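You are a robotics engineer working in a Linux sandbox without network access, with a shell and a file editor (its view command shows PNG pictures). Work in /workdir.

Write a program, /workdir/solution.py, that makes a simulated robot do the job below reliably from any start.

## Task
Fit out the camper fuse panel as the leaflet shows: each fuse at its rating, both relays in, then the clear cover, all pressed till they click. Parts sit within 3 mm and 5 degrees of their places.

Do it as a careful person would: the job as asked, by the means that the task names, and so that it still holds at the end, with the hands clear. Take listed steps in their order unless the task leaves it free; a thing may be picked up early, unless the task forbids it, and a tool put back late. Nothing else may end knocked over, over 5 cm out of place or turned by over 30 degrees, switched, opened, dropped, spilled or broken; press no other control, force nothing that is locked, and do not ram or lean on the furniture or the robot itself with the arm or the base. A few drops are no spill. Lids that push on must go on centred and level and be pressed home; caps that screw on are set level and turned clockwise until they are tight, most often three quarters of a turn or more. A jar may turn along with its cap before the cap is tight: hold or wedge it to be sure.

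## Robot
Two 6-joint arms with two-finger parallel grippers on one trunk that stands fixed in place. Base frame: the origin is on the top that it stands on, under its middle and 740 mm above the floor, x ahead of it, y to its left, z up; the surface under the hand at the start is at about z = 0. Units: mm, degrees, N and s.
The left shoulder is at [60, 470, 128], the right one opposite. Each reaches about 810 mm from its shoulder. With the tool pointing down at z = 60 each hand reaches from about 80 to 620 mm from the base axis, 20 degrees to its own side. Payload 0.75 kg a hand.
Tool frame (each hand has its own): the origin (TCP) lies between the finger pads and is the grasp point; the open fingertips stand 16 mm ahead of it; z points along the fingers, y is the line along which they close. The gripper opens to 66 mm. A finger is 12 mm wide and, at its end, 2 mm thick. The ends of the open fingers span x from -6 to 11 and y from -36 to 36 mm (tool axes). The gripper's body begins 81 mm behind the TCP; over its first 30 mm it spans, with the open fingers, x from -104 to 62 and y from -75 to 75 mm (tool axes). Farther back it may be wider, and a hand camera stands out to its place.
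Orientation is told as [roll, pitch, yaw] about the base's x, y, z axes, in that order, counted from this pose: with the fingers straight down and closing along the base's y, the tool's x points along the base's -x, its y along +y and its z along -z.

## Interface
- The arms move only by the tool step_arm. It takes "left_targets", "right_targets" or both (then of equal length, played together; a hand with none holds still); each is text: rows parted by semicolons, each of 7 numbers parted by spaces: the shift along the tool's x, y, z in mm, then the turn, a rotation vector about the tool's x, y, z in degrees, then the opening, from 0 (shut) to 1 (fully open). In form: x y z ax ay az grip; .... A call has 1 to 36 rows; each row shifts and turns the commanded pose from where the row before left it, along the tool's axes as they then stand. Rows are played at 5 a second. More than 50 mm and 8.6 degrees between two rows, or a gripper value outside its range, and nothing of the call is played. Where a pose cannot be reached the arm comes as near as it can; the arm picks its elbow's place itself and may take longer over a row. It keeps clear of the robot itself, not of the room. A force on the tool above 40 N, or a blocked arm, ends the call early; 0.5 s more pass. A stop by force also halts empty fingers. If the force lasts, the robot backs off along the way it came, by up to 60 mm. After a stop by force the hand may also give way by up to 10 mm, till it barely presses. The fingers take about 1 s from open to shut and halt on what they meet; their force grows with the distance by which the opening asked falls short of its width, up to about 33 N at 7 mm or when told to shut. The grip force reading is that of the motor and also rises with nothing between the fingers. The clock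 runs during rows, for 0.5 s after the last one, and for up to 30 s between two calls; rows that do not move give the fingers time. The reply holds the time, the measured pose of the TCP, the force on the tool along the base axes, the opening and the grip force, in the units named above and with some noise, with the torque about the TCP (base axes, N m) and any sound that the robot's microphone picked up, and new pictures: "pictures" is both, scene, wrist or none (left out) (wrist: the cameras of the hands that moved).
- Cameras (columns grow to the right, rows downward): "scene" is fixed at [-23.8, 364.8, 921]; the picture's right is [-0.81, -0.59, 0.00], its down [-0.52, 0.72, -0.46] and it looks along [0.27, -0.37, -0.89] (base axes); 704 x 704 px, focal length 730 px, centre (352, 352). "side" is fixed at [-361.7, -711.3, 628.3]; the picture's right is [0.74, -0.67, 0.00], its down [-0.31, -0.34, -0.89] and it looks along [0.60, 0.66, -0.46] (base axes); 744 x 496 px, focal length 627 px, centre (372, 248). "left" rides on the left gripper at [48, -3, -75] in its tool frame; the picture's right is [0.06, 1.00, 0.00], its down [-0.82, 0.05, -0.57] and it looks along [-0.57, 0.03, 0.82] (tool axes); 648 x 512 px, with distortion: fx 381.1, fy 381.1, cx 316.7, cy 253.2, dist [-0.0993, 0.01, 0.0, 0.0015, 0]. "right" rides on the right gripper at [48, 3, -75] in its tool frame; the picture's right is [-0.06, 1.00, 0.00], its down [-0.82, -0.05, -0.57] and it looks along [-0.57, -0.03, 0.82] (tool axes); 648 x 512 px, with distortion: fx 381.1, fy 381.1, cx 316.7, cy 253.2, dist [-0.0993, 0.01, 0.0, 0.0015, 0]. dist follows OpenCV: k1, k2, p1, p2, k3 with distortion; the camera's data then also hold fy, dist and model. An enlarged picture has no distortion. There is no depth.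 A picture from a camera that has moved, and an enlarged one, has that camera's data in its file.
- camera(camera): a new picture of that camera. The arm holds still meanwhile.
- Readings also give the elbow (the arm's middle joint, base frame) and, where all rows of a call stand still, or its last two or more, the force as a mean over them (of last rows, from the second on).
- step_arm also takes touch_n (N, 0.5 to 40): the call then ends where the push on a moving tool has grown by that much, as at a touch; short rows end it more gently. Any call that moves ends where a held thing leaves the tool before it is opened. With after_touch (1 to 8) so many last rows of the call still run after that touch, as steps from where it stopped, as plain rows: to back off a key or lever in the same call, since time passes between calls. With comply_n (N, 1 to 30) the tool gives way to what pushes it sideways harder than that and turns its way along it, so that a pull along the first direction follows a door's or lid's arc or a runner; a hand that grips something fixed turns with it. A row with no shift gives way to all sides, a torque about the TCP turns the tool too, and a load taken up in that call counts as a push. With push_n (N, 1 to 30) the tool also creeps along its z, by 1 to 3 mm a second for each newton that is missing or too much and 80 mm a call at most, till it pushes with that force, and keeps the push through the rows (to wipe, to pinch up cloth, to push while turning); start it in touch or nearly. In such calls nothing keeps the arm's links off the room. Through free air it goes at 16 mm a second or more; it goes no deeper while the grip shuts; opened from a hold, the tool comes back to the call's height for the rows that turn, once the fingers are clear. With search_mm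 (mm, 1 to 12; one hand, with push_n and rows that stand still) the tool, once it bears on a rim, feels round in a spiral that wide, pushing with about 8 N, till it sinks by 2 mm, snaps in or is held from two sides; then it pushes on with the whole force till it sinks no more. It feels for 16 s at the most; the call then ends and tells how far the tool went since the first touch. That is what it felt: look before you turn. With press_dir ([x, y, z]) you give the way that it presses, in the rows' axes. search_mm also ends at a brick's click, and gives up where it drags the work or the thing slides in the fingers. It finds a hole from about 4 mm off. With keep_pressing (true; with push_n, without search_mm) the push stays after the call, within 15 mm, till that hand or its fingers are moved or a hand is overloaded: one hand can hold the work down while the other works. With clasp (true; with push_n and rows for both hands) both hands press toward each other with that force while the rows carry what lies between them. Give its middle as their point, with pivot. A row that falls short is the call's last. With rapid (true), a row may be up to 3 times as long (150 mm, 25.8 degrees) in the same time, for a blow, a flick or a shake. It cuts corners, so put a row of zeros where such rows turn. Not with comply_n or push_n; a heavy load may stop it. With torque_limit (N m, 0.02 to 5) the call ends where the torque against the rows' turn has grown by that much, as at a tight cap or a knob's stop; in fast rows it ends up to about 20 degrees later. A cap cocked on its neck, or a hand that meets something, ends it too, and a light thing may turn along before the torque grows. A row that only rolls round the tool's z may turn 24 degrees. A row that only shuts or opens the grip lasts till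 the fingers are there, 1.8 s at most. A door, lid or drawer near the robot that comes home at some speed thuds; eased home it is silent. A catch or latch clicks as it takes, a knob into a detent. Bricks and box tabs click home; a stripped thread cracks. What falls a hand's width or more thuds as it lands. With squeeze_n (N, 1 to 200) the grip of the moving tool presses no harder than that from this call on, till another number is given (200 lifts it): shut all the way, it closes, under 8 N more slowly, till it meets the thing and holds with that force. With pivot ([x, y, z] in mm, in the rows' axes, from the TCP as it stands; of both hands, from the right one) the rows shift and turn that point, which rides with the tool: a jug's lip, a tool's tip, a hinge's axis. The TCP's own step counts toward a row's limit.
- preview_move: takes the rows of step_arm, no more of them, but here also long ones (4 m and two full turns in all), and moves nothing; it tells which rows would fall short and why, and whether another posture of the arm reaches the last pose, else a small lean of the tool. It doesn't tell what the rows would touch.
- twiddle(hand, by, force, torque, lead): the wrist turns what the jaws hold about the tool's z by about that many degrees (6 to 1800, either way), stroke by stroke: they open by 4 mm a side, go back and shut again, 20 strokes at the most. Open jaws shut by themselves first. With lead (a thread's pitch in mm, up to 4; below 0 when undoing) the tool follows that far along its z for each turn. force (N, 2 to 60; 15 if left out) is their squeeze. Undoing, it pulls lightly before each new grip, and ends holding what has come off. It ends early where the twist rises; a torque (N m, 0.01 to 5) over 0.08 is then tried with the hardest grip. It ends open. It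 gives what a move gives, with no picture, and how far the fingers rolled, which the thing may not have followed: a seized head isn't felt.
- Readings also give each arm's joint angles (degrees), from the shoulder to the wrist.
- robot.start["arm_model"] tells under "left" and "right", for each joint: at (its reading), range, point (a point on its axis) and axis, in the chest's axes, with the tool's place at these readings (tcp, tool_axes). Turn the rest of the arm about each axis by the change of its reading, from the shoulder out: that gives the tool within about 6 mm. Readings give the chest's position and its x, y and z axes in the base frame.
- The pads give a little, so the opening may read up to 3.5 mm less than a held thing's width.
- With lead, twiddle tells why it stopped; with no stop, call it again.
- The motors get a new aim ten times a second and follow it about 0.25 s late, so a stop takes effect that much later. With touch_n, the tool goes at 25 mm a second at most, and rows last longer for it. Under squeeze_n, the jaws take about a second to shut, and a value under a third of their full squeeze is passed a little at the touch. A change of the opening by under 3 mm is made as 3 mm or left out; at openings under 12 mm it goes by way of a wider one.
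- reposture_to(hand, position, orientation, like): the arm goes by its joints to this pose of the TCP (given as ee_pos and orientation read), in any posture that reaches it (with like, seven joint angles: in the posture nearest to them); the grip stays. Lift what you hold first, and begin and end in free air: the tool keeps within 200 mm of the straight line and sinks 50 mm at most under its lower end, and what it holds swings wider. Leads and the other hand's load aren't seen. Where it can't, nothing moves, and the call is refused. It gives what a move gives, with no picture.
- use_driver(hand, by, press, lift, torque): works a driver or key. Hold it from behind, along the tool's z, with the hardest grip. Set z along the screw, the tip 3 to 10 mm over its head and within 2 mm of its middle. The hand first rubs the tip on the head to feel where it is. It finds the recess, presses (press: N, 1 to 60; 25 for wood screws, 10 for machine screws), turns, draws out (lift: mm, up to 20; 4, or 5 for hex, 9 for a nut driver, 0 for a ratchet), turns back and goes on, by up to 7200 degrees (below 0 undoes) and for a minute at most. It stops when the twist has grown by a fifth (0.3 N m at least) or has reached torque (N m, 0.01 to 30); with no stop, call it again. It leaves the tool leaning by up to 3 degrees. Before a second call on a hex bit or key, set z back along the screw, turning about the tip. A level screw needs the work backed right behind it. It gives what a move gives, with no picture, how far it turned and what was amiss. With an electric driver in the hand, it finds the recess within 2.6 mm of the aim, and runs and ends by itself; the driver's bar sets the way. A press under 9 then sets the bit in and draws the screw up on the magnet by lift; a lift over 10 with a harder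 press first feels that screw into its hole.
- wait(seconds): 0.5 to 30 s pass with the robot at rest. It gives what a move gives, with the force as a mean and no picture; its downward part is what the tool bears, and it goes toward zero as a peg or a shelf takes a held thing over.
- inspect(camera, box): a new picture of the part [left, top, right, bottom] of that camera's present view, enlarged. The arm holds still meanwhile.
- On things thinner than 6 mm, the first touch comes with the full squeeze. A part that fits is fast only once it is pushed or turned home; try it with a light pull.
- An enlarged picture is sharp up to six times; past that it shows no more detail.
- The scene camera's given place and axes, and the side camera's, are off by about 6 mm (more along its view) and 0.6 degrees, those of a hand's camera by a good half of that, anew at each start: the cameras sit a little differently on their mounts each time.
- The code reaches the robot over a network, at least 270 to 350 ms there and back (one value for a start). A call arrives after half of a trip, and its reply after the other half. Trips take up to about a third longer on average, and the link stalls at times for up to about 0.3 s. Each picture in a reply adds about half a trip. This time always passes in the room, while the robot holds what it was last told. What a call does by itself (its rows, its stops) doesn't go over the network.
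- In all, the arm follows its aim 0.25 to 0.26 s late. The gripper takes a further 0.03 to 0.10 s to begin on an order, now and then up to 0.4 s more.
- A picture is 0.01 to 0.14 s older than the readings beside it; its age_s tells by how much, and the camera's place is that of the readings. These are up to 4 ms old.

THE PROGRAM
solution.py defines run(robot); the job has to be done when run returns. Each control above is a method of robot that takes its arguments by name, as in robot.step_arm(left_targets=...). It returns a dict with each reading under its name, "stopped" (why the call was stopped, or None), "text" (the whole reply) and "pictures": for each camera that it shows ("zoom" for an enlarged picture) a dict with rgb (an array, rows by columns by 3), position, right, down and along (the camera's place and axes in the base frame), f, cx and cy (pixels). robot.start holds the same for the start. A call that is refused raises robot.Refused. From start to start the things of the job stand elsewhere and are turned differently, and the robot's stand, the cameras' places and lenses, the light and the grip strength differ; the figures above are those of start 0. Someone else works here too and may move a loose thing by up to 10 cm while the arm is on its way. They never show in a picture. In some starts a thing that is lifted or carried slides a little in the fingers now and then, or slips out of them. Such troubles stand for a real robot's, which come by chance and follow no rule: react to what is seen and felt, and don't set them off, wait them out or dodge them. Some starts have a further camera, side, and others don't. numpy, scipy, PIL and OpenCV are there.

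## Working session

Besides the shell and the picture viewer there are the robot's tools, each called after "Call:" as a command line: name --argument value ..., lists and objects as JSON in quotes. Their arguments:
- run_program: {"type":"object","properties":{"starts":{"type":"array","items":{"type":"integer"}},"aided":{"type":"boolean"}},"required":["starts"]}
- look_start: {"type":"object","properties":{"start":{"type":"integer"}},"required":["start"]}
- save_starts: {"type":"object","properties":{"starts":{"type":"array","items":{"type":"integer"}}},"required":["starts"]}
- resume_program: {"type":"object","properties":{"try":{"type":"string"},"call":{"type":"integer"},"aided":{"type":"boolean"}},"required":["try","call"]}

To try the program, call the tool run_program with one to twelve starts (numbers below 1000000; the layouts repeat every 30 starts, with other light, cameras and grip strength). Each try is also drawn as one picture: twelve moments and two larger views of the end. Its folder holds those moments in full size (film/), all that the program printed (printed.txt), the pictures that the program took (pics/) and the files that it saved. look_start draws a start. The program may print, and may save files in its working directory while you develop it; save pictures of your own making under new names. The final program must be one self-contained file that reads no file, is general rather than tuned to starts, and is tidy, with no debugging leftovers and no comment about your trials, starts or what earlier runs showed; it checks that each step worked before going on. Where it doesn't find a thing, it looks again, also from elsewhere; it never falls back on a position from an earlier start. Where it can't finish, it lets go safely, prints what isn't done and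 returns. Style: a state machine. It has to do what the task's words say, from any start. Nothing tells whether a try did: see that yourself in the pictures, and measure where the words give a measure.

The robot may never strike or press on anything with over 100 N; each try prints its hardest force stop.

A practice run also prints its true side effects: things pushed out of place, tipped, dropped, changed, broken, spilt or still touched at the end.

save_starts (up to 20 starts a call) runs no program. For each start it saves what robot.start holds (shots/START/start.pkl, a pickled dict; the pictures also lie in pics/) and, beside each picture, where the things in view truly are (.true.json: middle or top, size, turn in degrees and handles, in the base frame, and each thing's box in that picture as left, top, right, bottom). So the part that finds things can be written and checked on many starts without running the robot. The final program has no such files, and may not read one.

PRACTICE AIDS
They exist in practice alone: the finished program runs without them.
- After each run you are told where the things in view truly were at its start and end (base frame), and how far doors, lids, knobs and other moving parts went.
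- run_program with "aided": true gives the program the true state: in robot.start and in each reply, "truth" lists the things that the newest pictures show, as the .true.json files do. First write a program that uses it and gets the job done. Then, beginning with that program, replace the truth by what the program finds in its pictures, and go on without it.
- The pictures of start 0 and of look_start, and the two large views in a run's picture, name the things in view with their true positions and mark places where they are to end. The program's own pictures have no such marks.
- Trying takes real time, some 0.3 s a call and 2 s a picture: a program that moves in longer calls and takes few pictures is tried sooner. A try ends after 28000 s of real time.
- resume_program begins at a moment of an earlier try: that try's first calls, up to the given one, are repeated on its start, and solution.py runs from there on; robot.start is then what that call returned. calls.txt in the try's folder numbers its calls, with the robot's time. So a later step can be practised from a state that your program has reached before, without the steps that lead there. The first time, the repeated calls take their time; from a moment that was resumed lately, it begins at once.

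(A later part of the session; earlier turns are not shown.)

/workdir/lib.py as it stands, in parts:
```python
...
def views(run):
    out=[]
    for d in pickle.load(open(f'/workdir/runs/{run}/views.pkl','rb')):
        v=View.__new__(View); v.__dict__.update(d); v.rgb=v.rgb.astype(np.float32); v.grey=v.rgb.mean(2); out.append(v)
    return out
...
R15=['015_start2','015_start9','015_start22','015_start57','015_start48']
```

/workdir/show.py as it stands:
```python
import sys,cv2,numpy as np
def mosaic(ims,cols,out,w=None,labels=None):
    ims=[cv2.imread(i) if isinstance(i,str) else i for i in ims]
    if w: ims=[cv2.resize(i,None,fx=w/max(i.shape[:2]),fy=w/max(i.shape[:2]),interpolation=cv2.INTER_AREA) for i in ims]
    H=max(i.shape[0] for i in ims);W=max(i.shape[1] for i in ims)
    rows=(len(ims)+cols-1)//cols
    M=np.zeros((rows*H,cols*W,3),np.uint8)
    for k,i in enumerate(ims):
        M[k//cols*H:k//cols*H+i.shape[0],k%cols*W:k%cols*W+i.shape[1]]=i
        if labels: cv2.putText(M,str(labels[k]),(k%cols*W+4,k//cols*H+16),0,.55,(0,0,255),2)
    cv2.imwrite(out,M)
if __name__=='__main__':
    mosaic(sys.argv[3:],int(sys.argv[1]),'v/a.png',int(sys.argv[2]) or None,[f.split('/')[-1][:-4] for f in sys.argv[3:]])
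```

View /workdir/v/a.png

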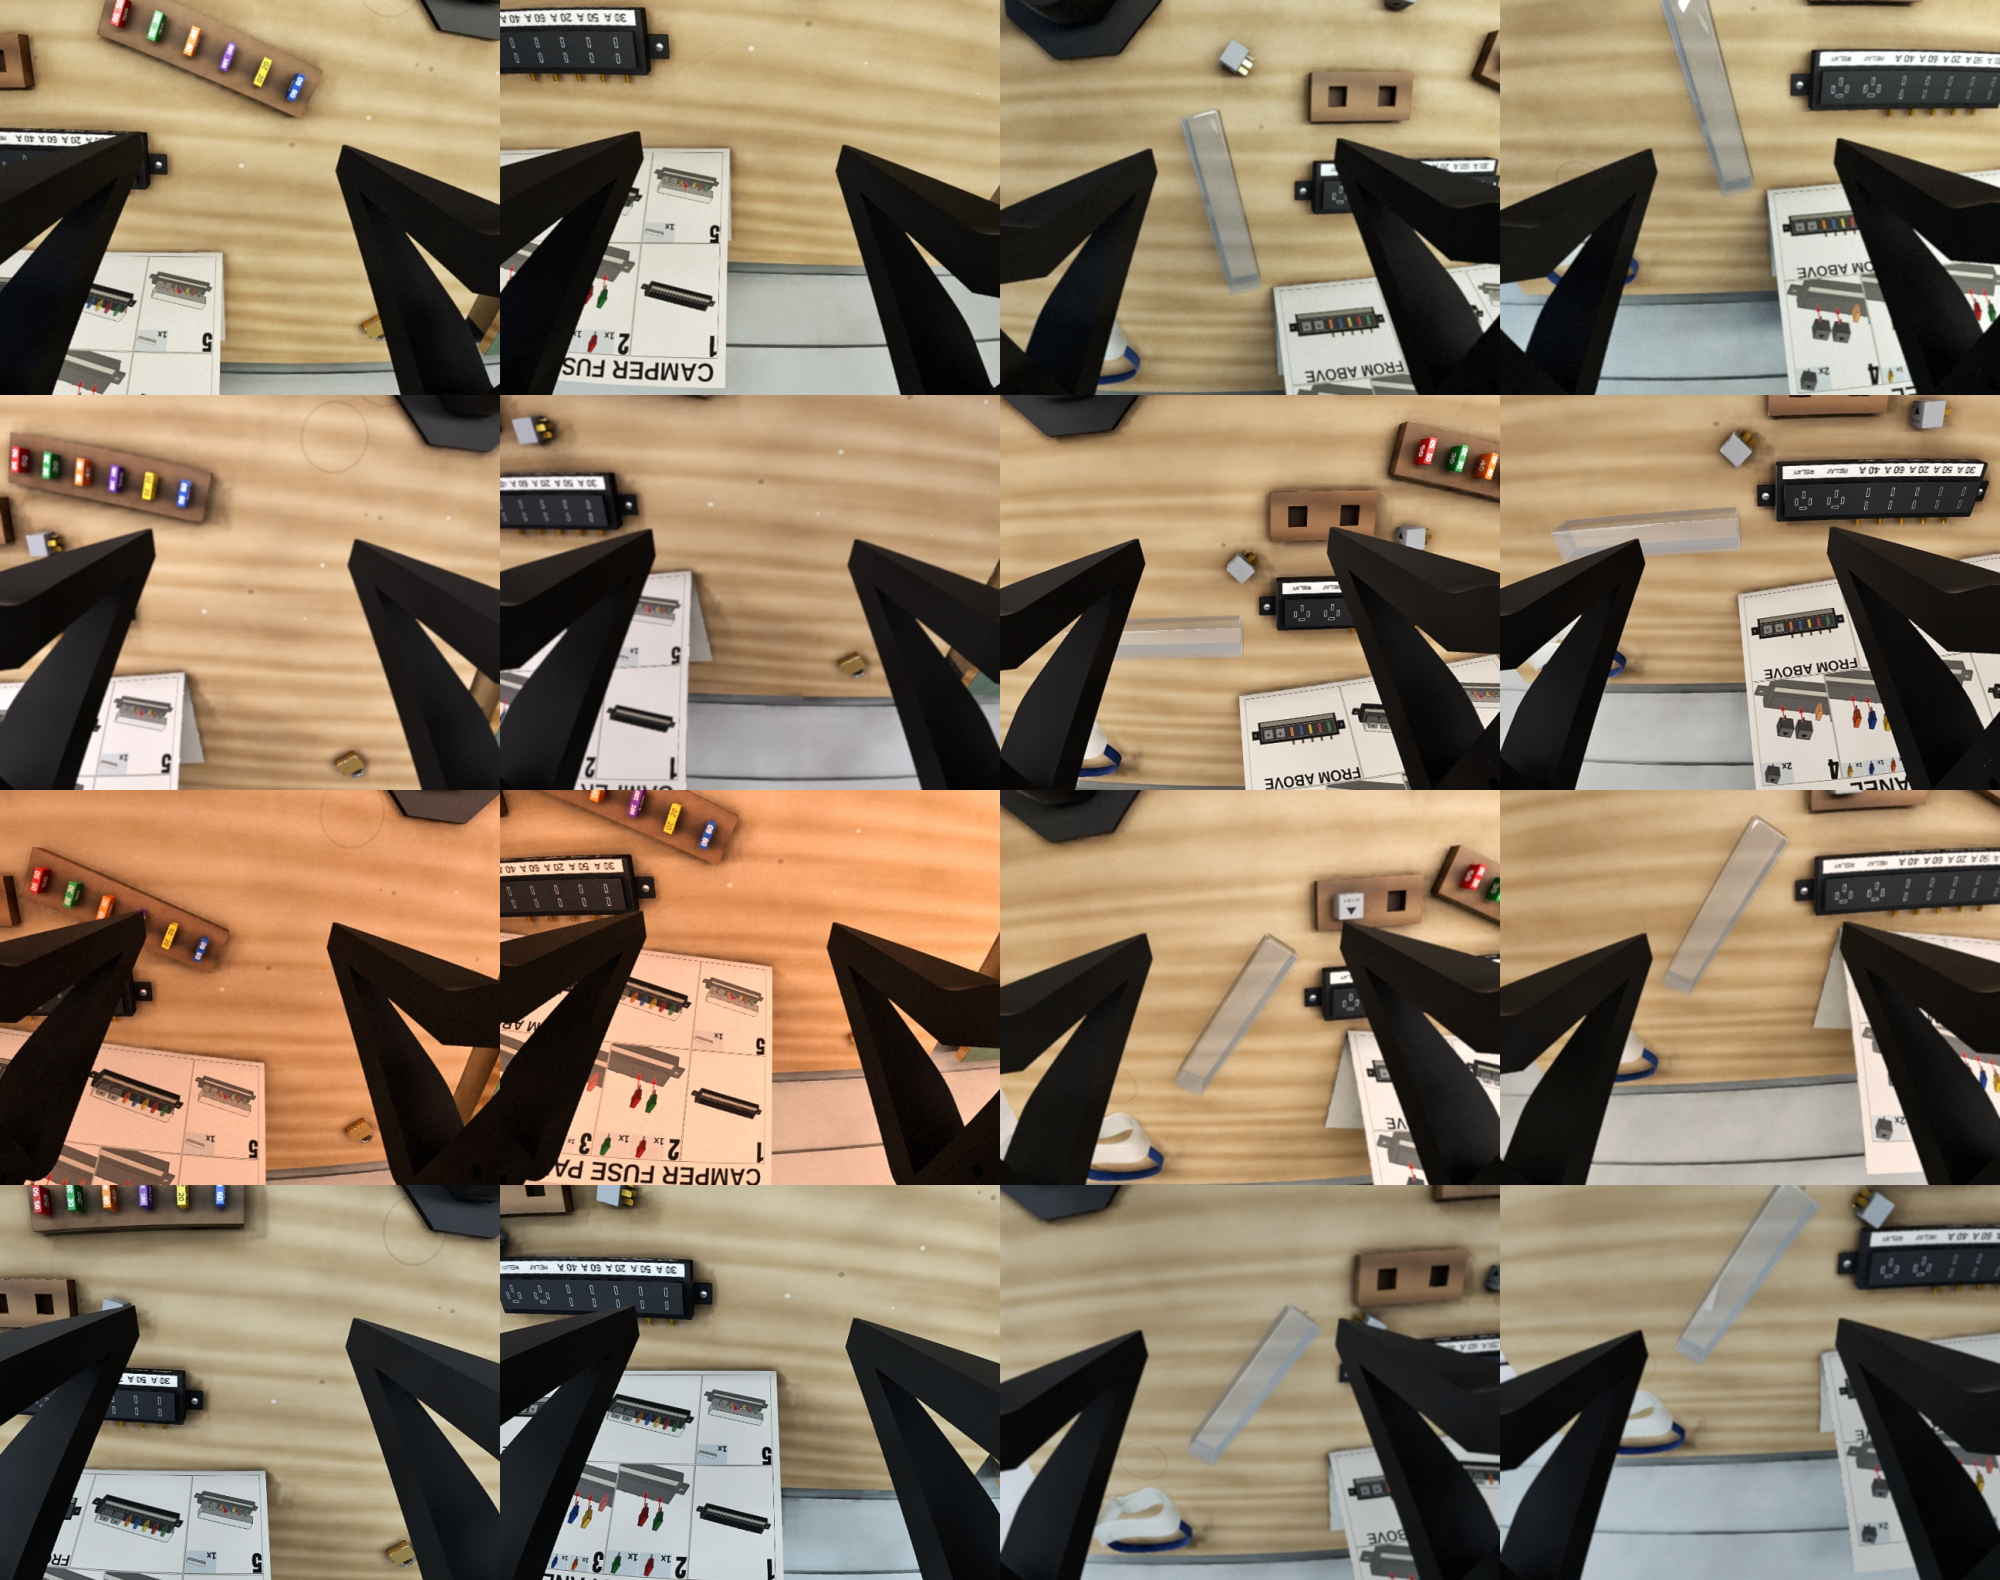

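View /workdir/v/b.png

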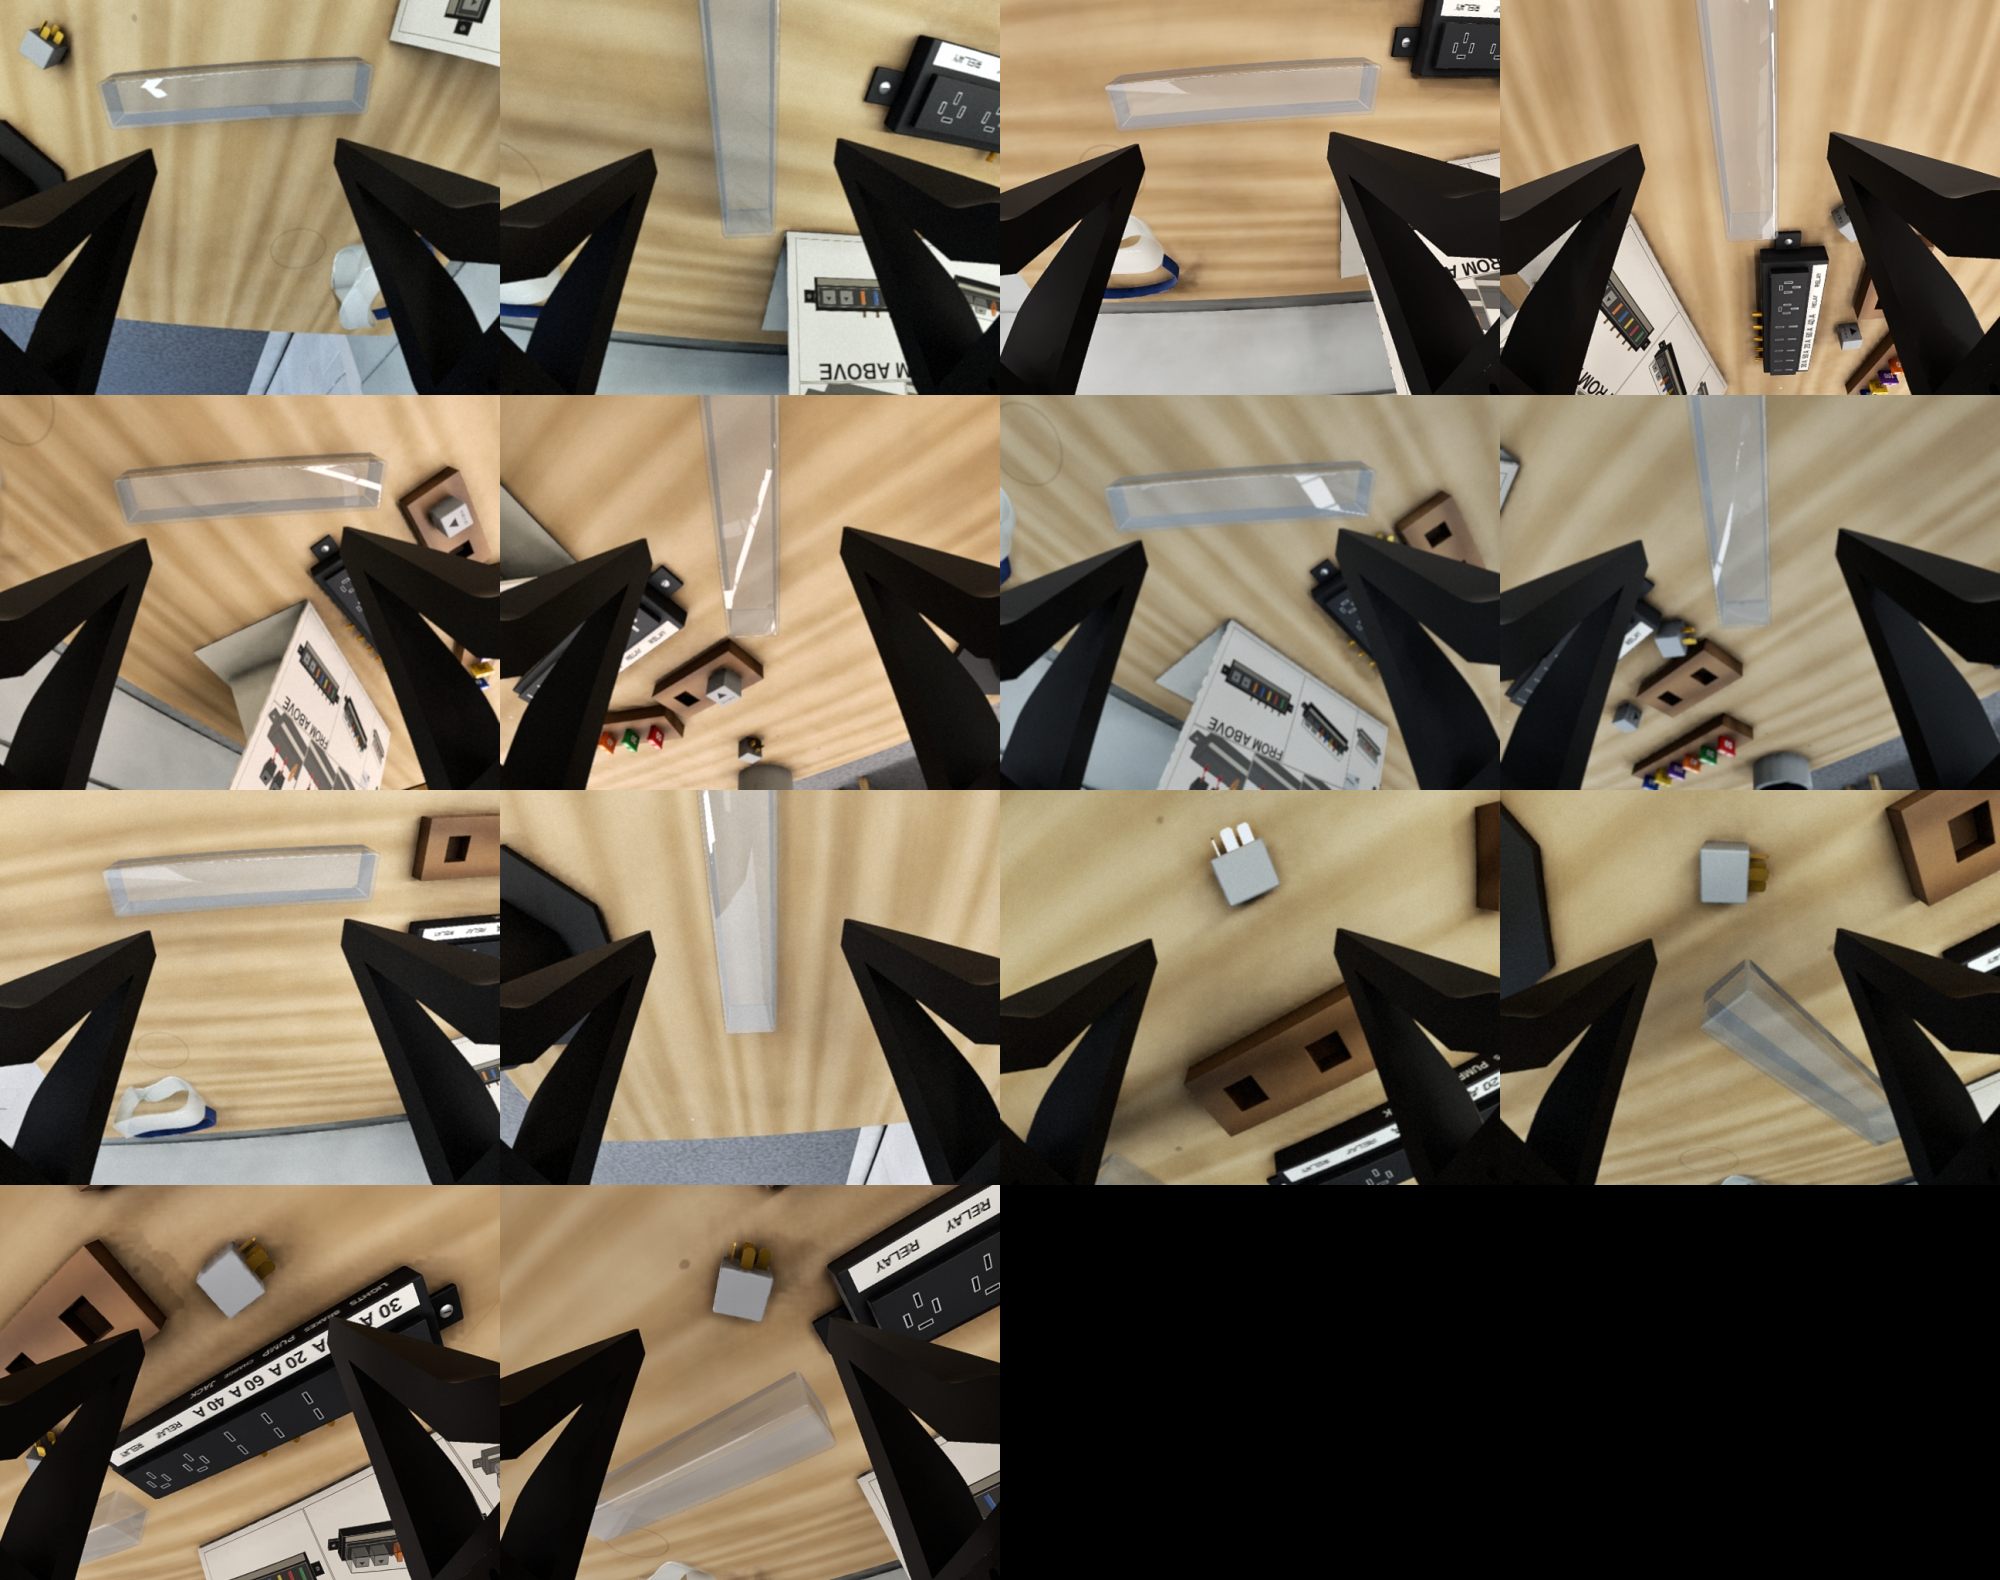

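View /workdir/v/c.png

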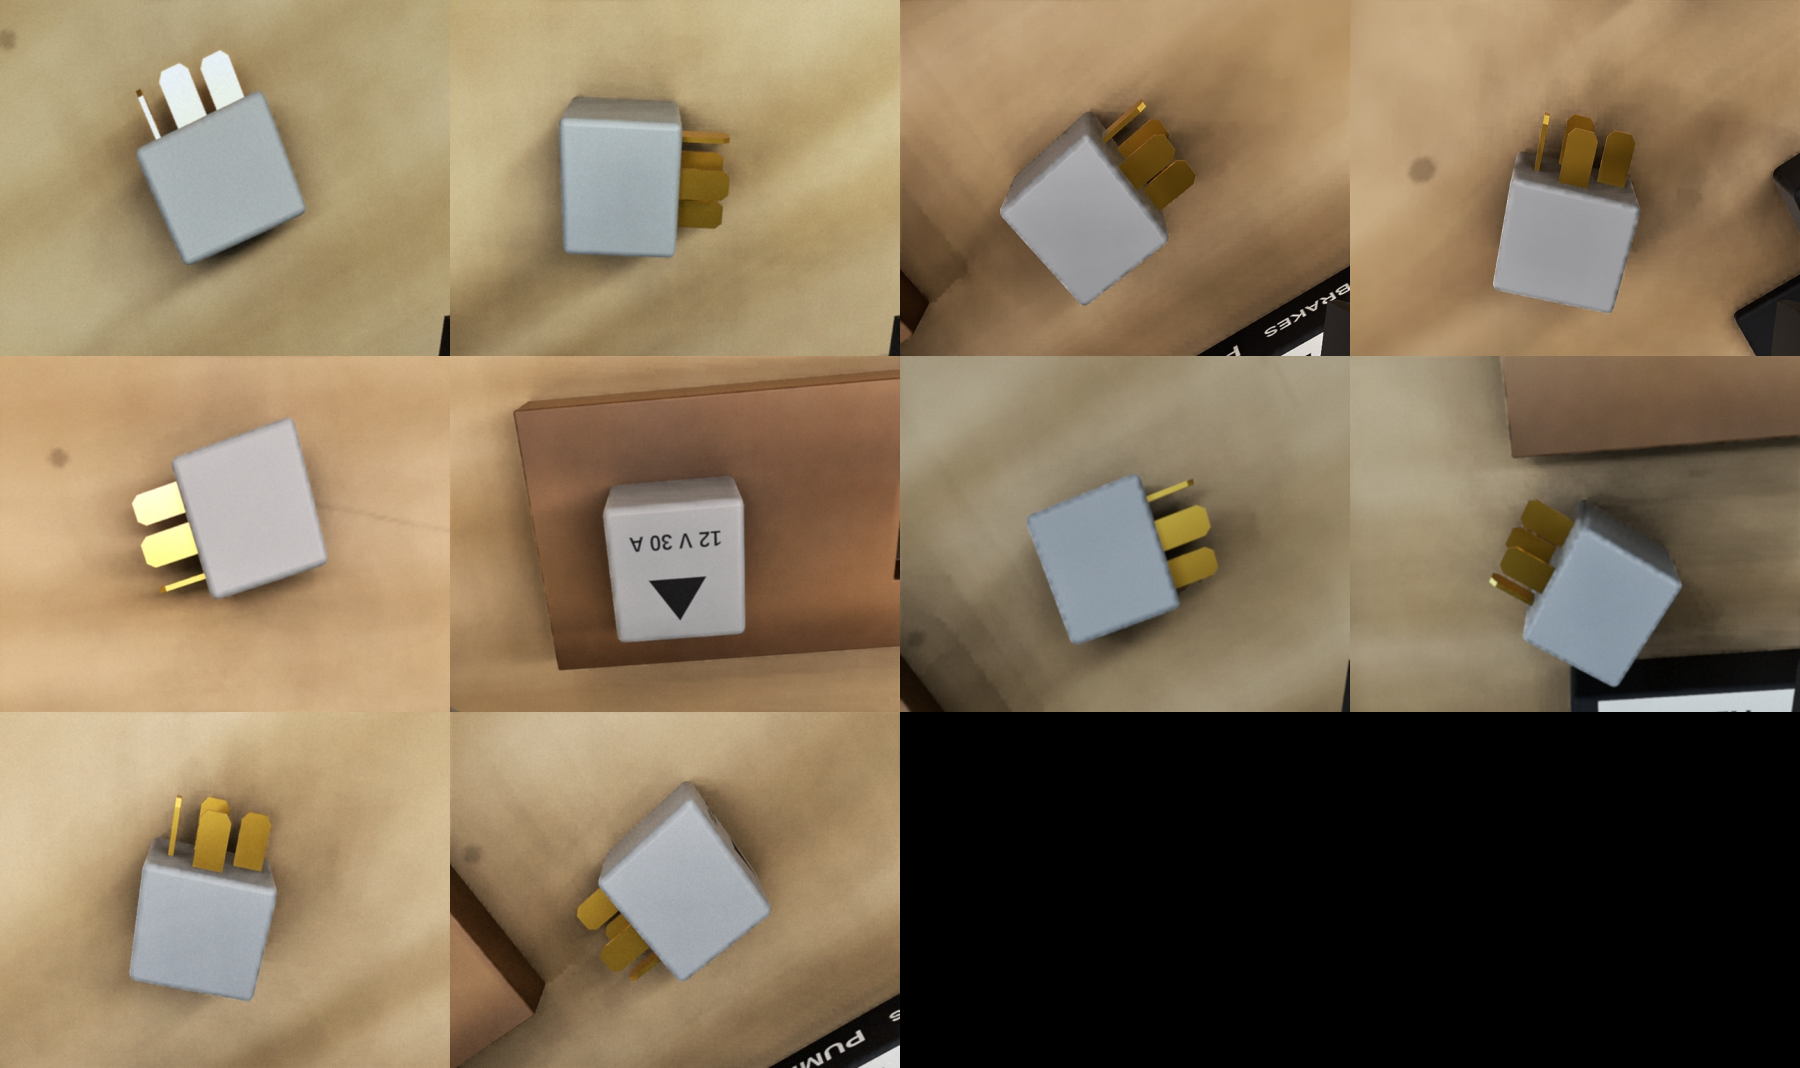

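```bash
cd /workdir; cat > t11.py <<'EOF'
from lib import *
for r in R15:
    for side in('left','right','scene'):
        out=[]
        for v in views(r):
            if v.side!=side: continue
            c=v.rgb[::4,::4].reshape(-1,3); ok=(v.hidden[::4,::4].ravel()==0)&(c[:,0]>90)&(c[:,0]<250)&(c[:,2]<.8*c[:,0])&(c[:,1]>.55*c[:,0])
            if ok.sum()<100: continue
            l=np.log(c[ok]+1); out.append([np.exp(np.median(l[:,0])),*np.exp(np.median(l[:,1:]-l[:,:1],0))])
        print(r,side,' '.join(f'{a:.0f}:{b:.2f},{c:.2f}' for a,b,c in out))
EOF
python3 t11.py
```

```text
015_start2 left 201:0.88,0.64 200:0.88,0.64 195:0.86,0.63 167:0.85,0.61 189:0.87,0.62 170:0.87,0.63 190:0.86,0.61 182:0.86,0.61
015_start2 right 181:0.90,0.67 185:0.89,0.66 164:0.90,0.66 162:0.89,0.67 180:0.89,0.64 164:0.89,0.65 180:0.90,0.67 174:0.90,0.66 172:0.89,0.66 182:0.89,0.66 178:0.89,0.67 182:0.89,0.67
015_start2 scene 128:0.99,0.73
015_start9 left 213:0.82,0.63 191:0.82,0.62 186:0.82,0.62 153:0.79,0.59 188:0.82,0.62 191:0.81,0.62 183:0.80,0.60 170:0.80,0.60
015_start9 right 198:0.83,0.62 188:0.83,0.61 195:0.82,0.60 174:0.82,0.59 168:0.81,0.58 184:0.82,0.60 176:0.81,0.59 156:0.80,0.57 168:0.83,0.61 167:0.81,0.59 195:0.83,0.61 201:0.84,0.62
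015_start9 scene 180:0.84,0.61
015_start22 left 218:0.67,0.44 229:0.67,0.43 207:0.66,0.43 199:0.68,0.46 192:0.68,0.45 218:0.66,0.42 219:0.66,0.42 197:0.65,0.40
015_start22 right 207:0.83,0.62 191:0.82,0.60 207:0.83,0.63 186:0.82,0.62 182:0.82,0.59 177:0.82,0.59 226:0.83,0.61 203:0.83,0.62 173:0.81,0.57 139:0.74,0.54 192:0.83,0.62 207:0.84,0.64
015_start22 scene 214:0.87,0.67
015_start57 left 177:0.92,0.73 180:0.92,0.73 166:0.91,0.73 130:0.89,0.70 195:0.91,0.73 179:0.92,0.73 169:0.92,0.73 165:0.91,0.73
015_start57 right 166:0.91,0.73 165:0.91,0.73 158:0.90,0.71 171:0.90,0.71 167:0.90,0.70 167:0.90,0.72 151:0.90,0.70 149:0.90,0.71 157:0.90,0.71 136:0.89,0.70 167:0.92,0.74 170:0.92,0.74
015_start57 scene 208:0.84,0.64
015_start48 left 195:0.85,0.65 193:0.85,0.64 180:0.84,0.64 176:0.83,0.62 189:0.84,0.63 186:0.84,0.64 169:0.83,0.62 167:0.82,0.60
015_start48 right 206:0.88,0.69 225:0.87,0.67 192:0.87,0.67 201:0.87,0.68 217:0.87,0.67 198:0.88,0.67 200:0.88,0.67 188:0.86,0.66 183:0.86,0.65 159:0.84,0.62 208:0.88,0.69 200:0.88,0.69
015_start48 scene 207:0.87,0.69
```

```bash
cd /workdir; ls; ls src runs; wc -l src/*.py dev.py e.py lib.py; cat src/a_geom.py src/b_view.py
```

```text
base.py
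dev.py
e.py
lib.py
m1.py
m2.py
m3.py
m4.py
m5.py
mk.sh
pics
runs
shots
show.py
solution.py
src
start0
t1.py
t10.py
t11.py
t2.py
t3.py
t4.py
t4b.py
t5.py
t6.py
t7.py
t8.py
t9.py
v
runs:
003_start5
004_start5
005_start5
006_start10
006_start15
006_start27
007_start15
008_start15
009_start15
010_start15
011_start15
012_start15
013_start15
014_start15
015_start2
015_start22
015_start48
015_start57
015_start9

src:
a_geom.py
b_view.py
c_panel.py
d_shape.py
h_kin.py
i_arm.py
j_room.py
   66 src/a_geom.py
  136 src/b_view.py
  102 src/c_panel.py
   68 src/d_shape.py
   78 src/h_kin.py
  204 src/i_arm.py
   46 src/j_room.py
   71 dev.py
   52 e.py
   24 lib.py
  847 total
import copy
import functools
import itertools

import cv2
import numpy as np
from scipy.optimize import least_squares
from scipy.spatial.transform import Rotation

# ---------------------------------------------------------------------------
# Poses: 4 x 4 matrices, in mm and degrees
# ---------------------------------------------------------------------------
inv = np.linalg.inv
norm = np.linalg.norm
TOOL_DOWN = np.diag([-1.0, 1.0, -1.0])


def rot(vector):
    return Rotation.from_rotvec(np.radians(vector)).as_matrix()


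def rotvec(matrix):
    return np.degrees(Rotation.from_matrix(matrix[:3, :3]).as_rotvec())


def frame(turn=(0, 0, 0), shift=(0, 0, 0)):
    """The pose with this turn (a rotation vector or a matrix) and this shift."""
    pose = np.eye(4)
    pose[:3, :3] = turn if np.ndim(turn) == 2 else rot(turn)
    pose[:3, 3] = shift
    return pose


def shift(x=0.0, y=0.0, z=0.0):
    return frame(np.eye(3), (x, y, z))


def flat(x, y, yaw, z=0.0):
    """The pose of something that stands level."""
    return frame((0, 0, yaw), (x, y, z))


def twist(pose):
    """Rotation vector and shift of a pose, as six numbers."""
    return np.r_[rotvec(pose), pose[:3, 3]]


def untwist(six):
    return frame(six[:3], six[3:6])


def apply(pose, points):
    return np.asarray(points, float) @ pose[:3, :3].T + pose[:3, 3]


def yaw_of(pose):
    return np.degrees(np.arctan2(pose[1, 0], pose[0, 0]))


def wrap(angle, period=360.0):
    return (angle + period / 2) % period - period / 2


def between(a, b, share):
    return a @ untwist(twist(inv(a) @ b) * share)


# ---------------------------------------------------------------------------
# Pictures, and fitting the edges of a known shape to them
# ---------------------------------------------------------------------------
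class View:
    """One picture with its lens; `pose` is where its camera is believed to be."""

    def __init__(self, picture):
        self.rgb = picture["rgb"].astype(np.float32)
        self.grey = self.rgb.mean(axis=2)
        self.size = np.array(self.grey.shape[::-1])
        self.focal = np.array([picture["f"], picture.get("fy", picture["f"])], float)
        self.centre = np.array([picture["cx"], picture["cy"]], float) - 0.5
        self.dist = np.array(picture.get("dist", np.zeros(5)), float)
        axes = np.c_[picture["right"], picture["down"], picture["along"]]
        self.told = frame(Rotation.from_matrix(axes).as_matrix(), picture["position"])
        self.pose = self.told
        self.hidden = np.zeros(self.grey.shape, np.uint8)

    def project(self, points):
        """Pixels of points that are given in the camera's axes."""
        xy = points[..., :2] / np.maximum(points[..., 2:], 1.0)
        if self.dist.any():
            k1, k2, p1, p2, k3 = self.dist
            x, y = xy[..., 0], xy[..., 1]
            r2 = np.minimum(x * x + y * y, 2.0)
            gain = 1 + r2 * (k1 + r2 * (k2 + r2 * k3))
            xy = np.stack([x * gain + 2 * p1 * x * y + p2 * (r2 + 2 * x * x),
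                           y * gain + 2 * p2 * x * y + p1 * (r2 + 2 * y * y)], -1)
        return xy * self.focal + self.centre

    def pixels(self, pose, points):
        """Pixels of the points of a thing with this pose in the room."""
        return self.project(apply(inv(self.pose) @ pose, points))

    def rays(self, pixels):
        pixels = (np.asarray(pixels, float) - self.centre) / self.focal
        xy = cv2.undistortPoints(pixels.reshape(-1, 1, 2), np.eye(3), self.dist)[:, 0]
        return np.c_[xy, np.ones(len(xy))]

    def ground(self, pixels, z):
        """Where the rays through these pixels meet the level z."""
        rays = self.rays(pixels) @ self.pose[:3, :3].T
        eye = self.pose[:3, 3]
        return eye + rays * ((z - eye[2]) / np.minimum(rays[:, 2:], -0.05))

    def shows(self, pixels, margin=2):
        inside = ((pixels >= margin) & (pixels <= self.size - 1 - margin)).all(-1)
        at = np.clip(np.rint(pixels), 0, self.size - 1).astype(int)
        return inside & (self.hidden[at[..., 1], at[..., 0]] == 0)

    def hide(self, pose, points, margin=0):
        """Marks the outline of these points as something that blocks the view."""
        outline = cv2.convexHull(np.clip(self.pixels(pose, points), -5e3, 5e3).astype(np.int32))
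        cv2.fillConvexPoly(self.hidden, outline, 1)
        if margin:
            cv2.polylines(self.hidden, [outline], True, 1, int(2 * margin))

    def plan(self, image, pose, xs, ys, z):
        """The level z of a thing as seen from straight above, and what of it is shown."""
        x, y = np.meshgrid(xs, ys, indexing="ij")
        pixels = self.pixels(pose, np.stack([x, y, np.full_like(x, z)], -1))
        return sample(image, pixels), self.shows(pixels)


def sample(image, pixels):
    pixels = np.asarray(pixels, np.float32)
    grid = pixels if pixels.ndim == 3 else pixels.reshape(-1, 1, 2)
    values = cv2.remap(image, grid, None, cv2.INTER_LINEAR, borderMode=cv2.BORDER_REPLICATE)
    return values.reshape(pixels.shape[:-1] + image.shape[2:])


def blur(image, sigma):
    return cv2.GaussianBlur(image, (0, 0), sigma)


def corners(low, high):
    return np.array(list(itertools.product(*zip(low, high))), float)


def peak_offset(before, at, after):
    """Where the parabola through three samples peaks, from the middle one."""
    return np.clip(0.5 * (before - after) / np.minimum(before - 2 * at + after, -1e-9), -0.5, 0.5)


def outline_points(polygon, spacing, trim=1.0):
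    """Points along a closed polygon, and the direction of the side at each."""
    points, directions = [], []
    for a, b in zip(polygon, np.roll(polygon, -1, axis=0)):
        length = norm(b - a)
        steps = np.linspace(trim, length - trim, max(2, int(length / spacing)))
        points.append(a + np.outer(steps, (b - a) / length))
        directions.append(np.tile((b - a) / length, (len(steps), 1)))
    return np.vstack(points), np.vstack(directions)


def cross_profiles(view, image, pose, points, directions, reach, middle=None):
    """The picture's values across the model's edges; the normals point away from `middle`."""
    pixels = view.pixels(pose, points)
    along = view.pixels(pose, points + 0.1 * directions) - pixels
    along /= np.maximum(norm(along, axis=1, keepdims=True), 1e-9)
    normals = along[:, ::-1] * [1, -1]
    if middle is not None:
        normals *= np.sign(((pixels - view.pixels(pose, middle)) * normals).sum(1))[:, None]
    grid = pixels[:, None] + np.arange(-reach, reach + 1)[:, None] * normals[:, None]
    values = sum(sample(image, grid + side * along[:, None]) for side in (-1.5, 0, 1.5)) / 3
    return pixels, normals, values, view.shows(grid)


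def best_steps(strength, shown, least):
    """Offset of the strongest step in each profile (near ones preferred), and if it counts."""
    count = strength.shape[1]
    offsets = np.arange(count) - (count - 1) / 2
    usable = shown[:, :-2] & shown[:, 2:]
    best = (strength * usable * (1 - 0.4 * (offsets / offsets[-1]) ** 2)).argmax(1)
    at = np.clip(best, 1, count - 2)
    row = np.arange(len(at))
    good = (best == at) & (strength[row, at] > least) & usable[row, at - 1] & usable[row, at + 1]
    return offsets[at] + peak_offset(*(strength[row, at + k] for k in (-1, 0, 1))), good


def solve_pose(view, pose, points, targets, normals, prior, sigma, noise, weights=1.0):
    """Moves a pose till its points lie on the targets along the normals, held by a prior."""
    sigma = np.asarray(sigma, float)
    for _ in range(4):
        def misfit(six):
            return ((view.pixels(pose @ untwist(six), points) - targets) * normals).sum(1) / noise
        error = misfit(np.zeros(6))
        slope = np.stack([(misfit(step) - error) / 1e-3 for step in 1e-3 * np.eye(6)], 1)
        trust = weights / (1 + (error / 2) ** 2)
        firmness = slope.T @ (slope * trust[:, None]) + np.diag(sigma ** -2)
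        pull = slope.T @ (trust * error) + twist(inv(prior) @ pose) / sigma ** 2
        pose = pose @ untwist(-np.linalg.solve(firmness, pull))
    error = ((view.pixels(pose, points) - targets) * normals).sum(1)
    return pose, error, firmness
```

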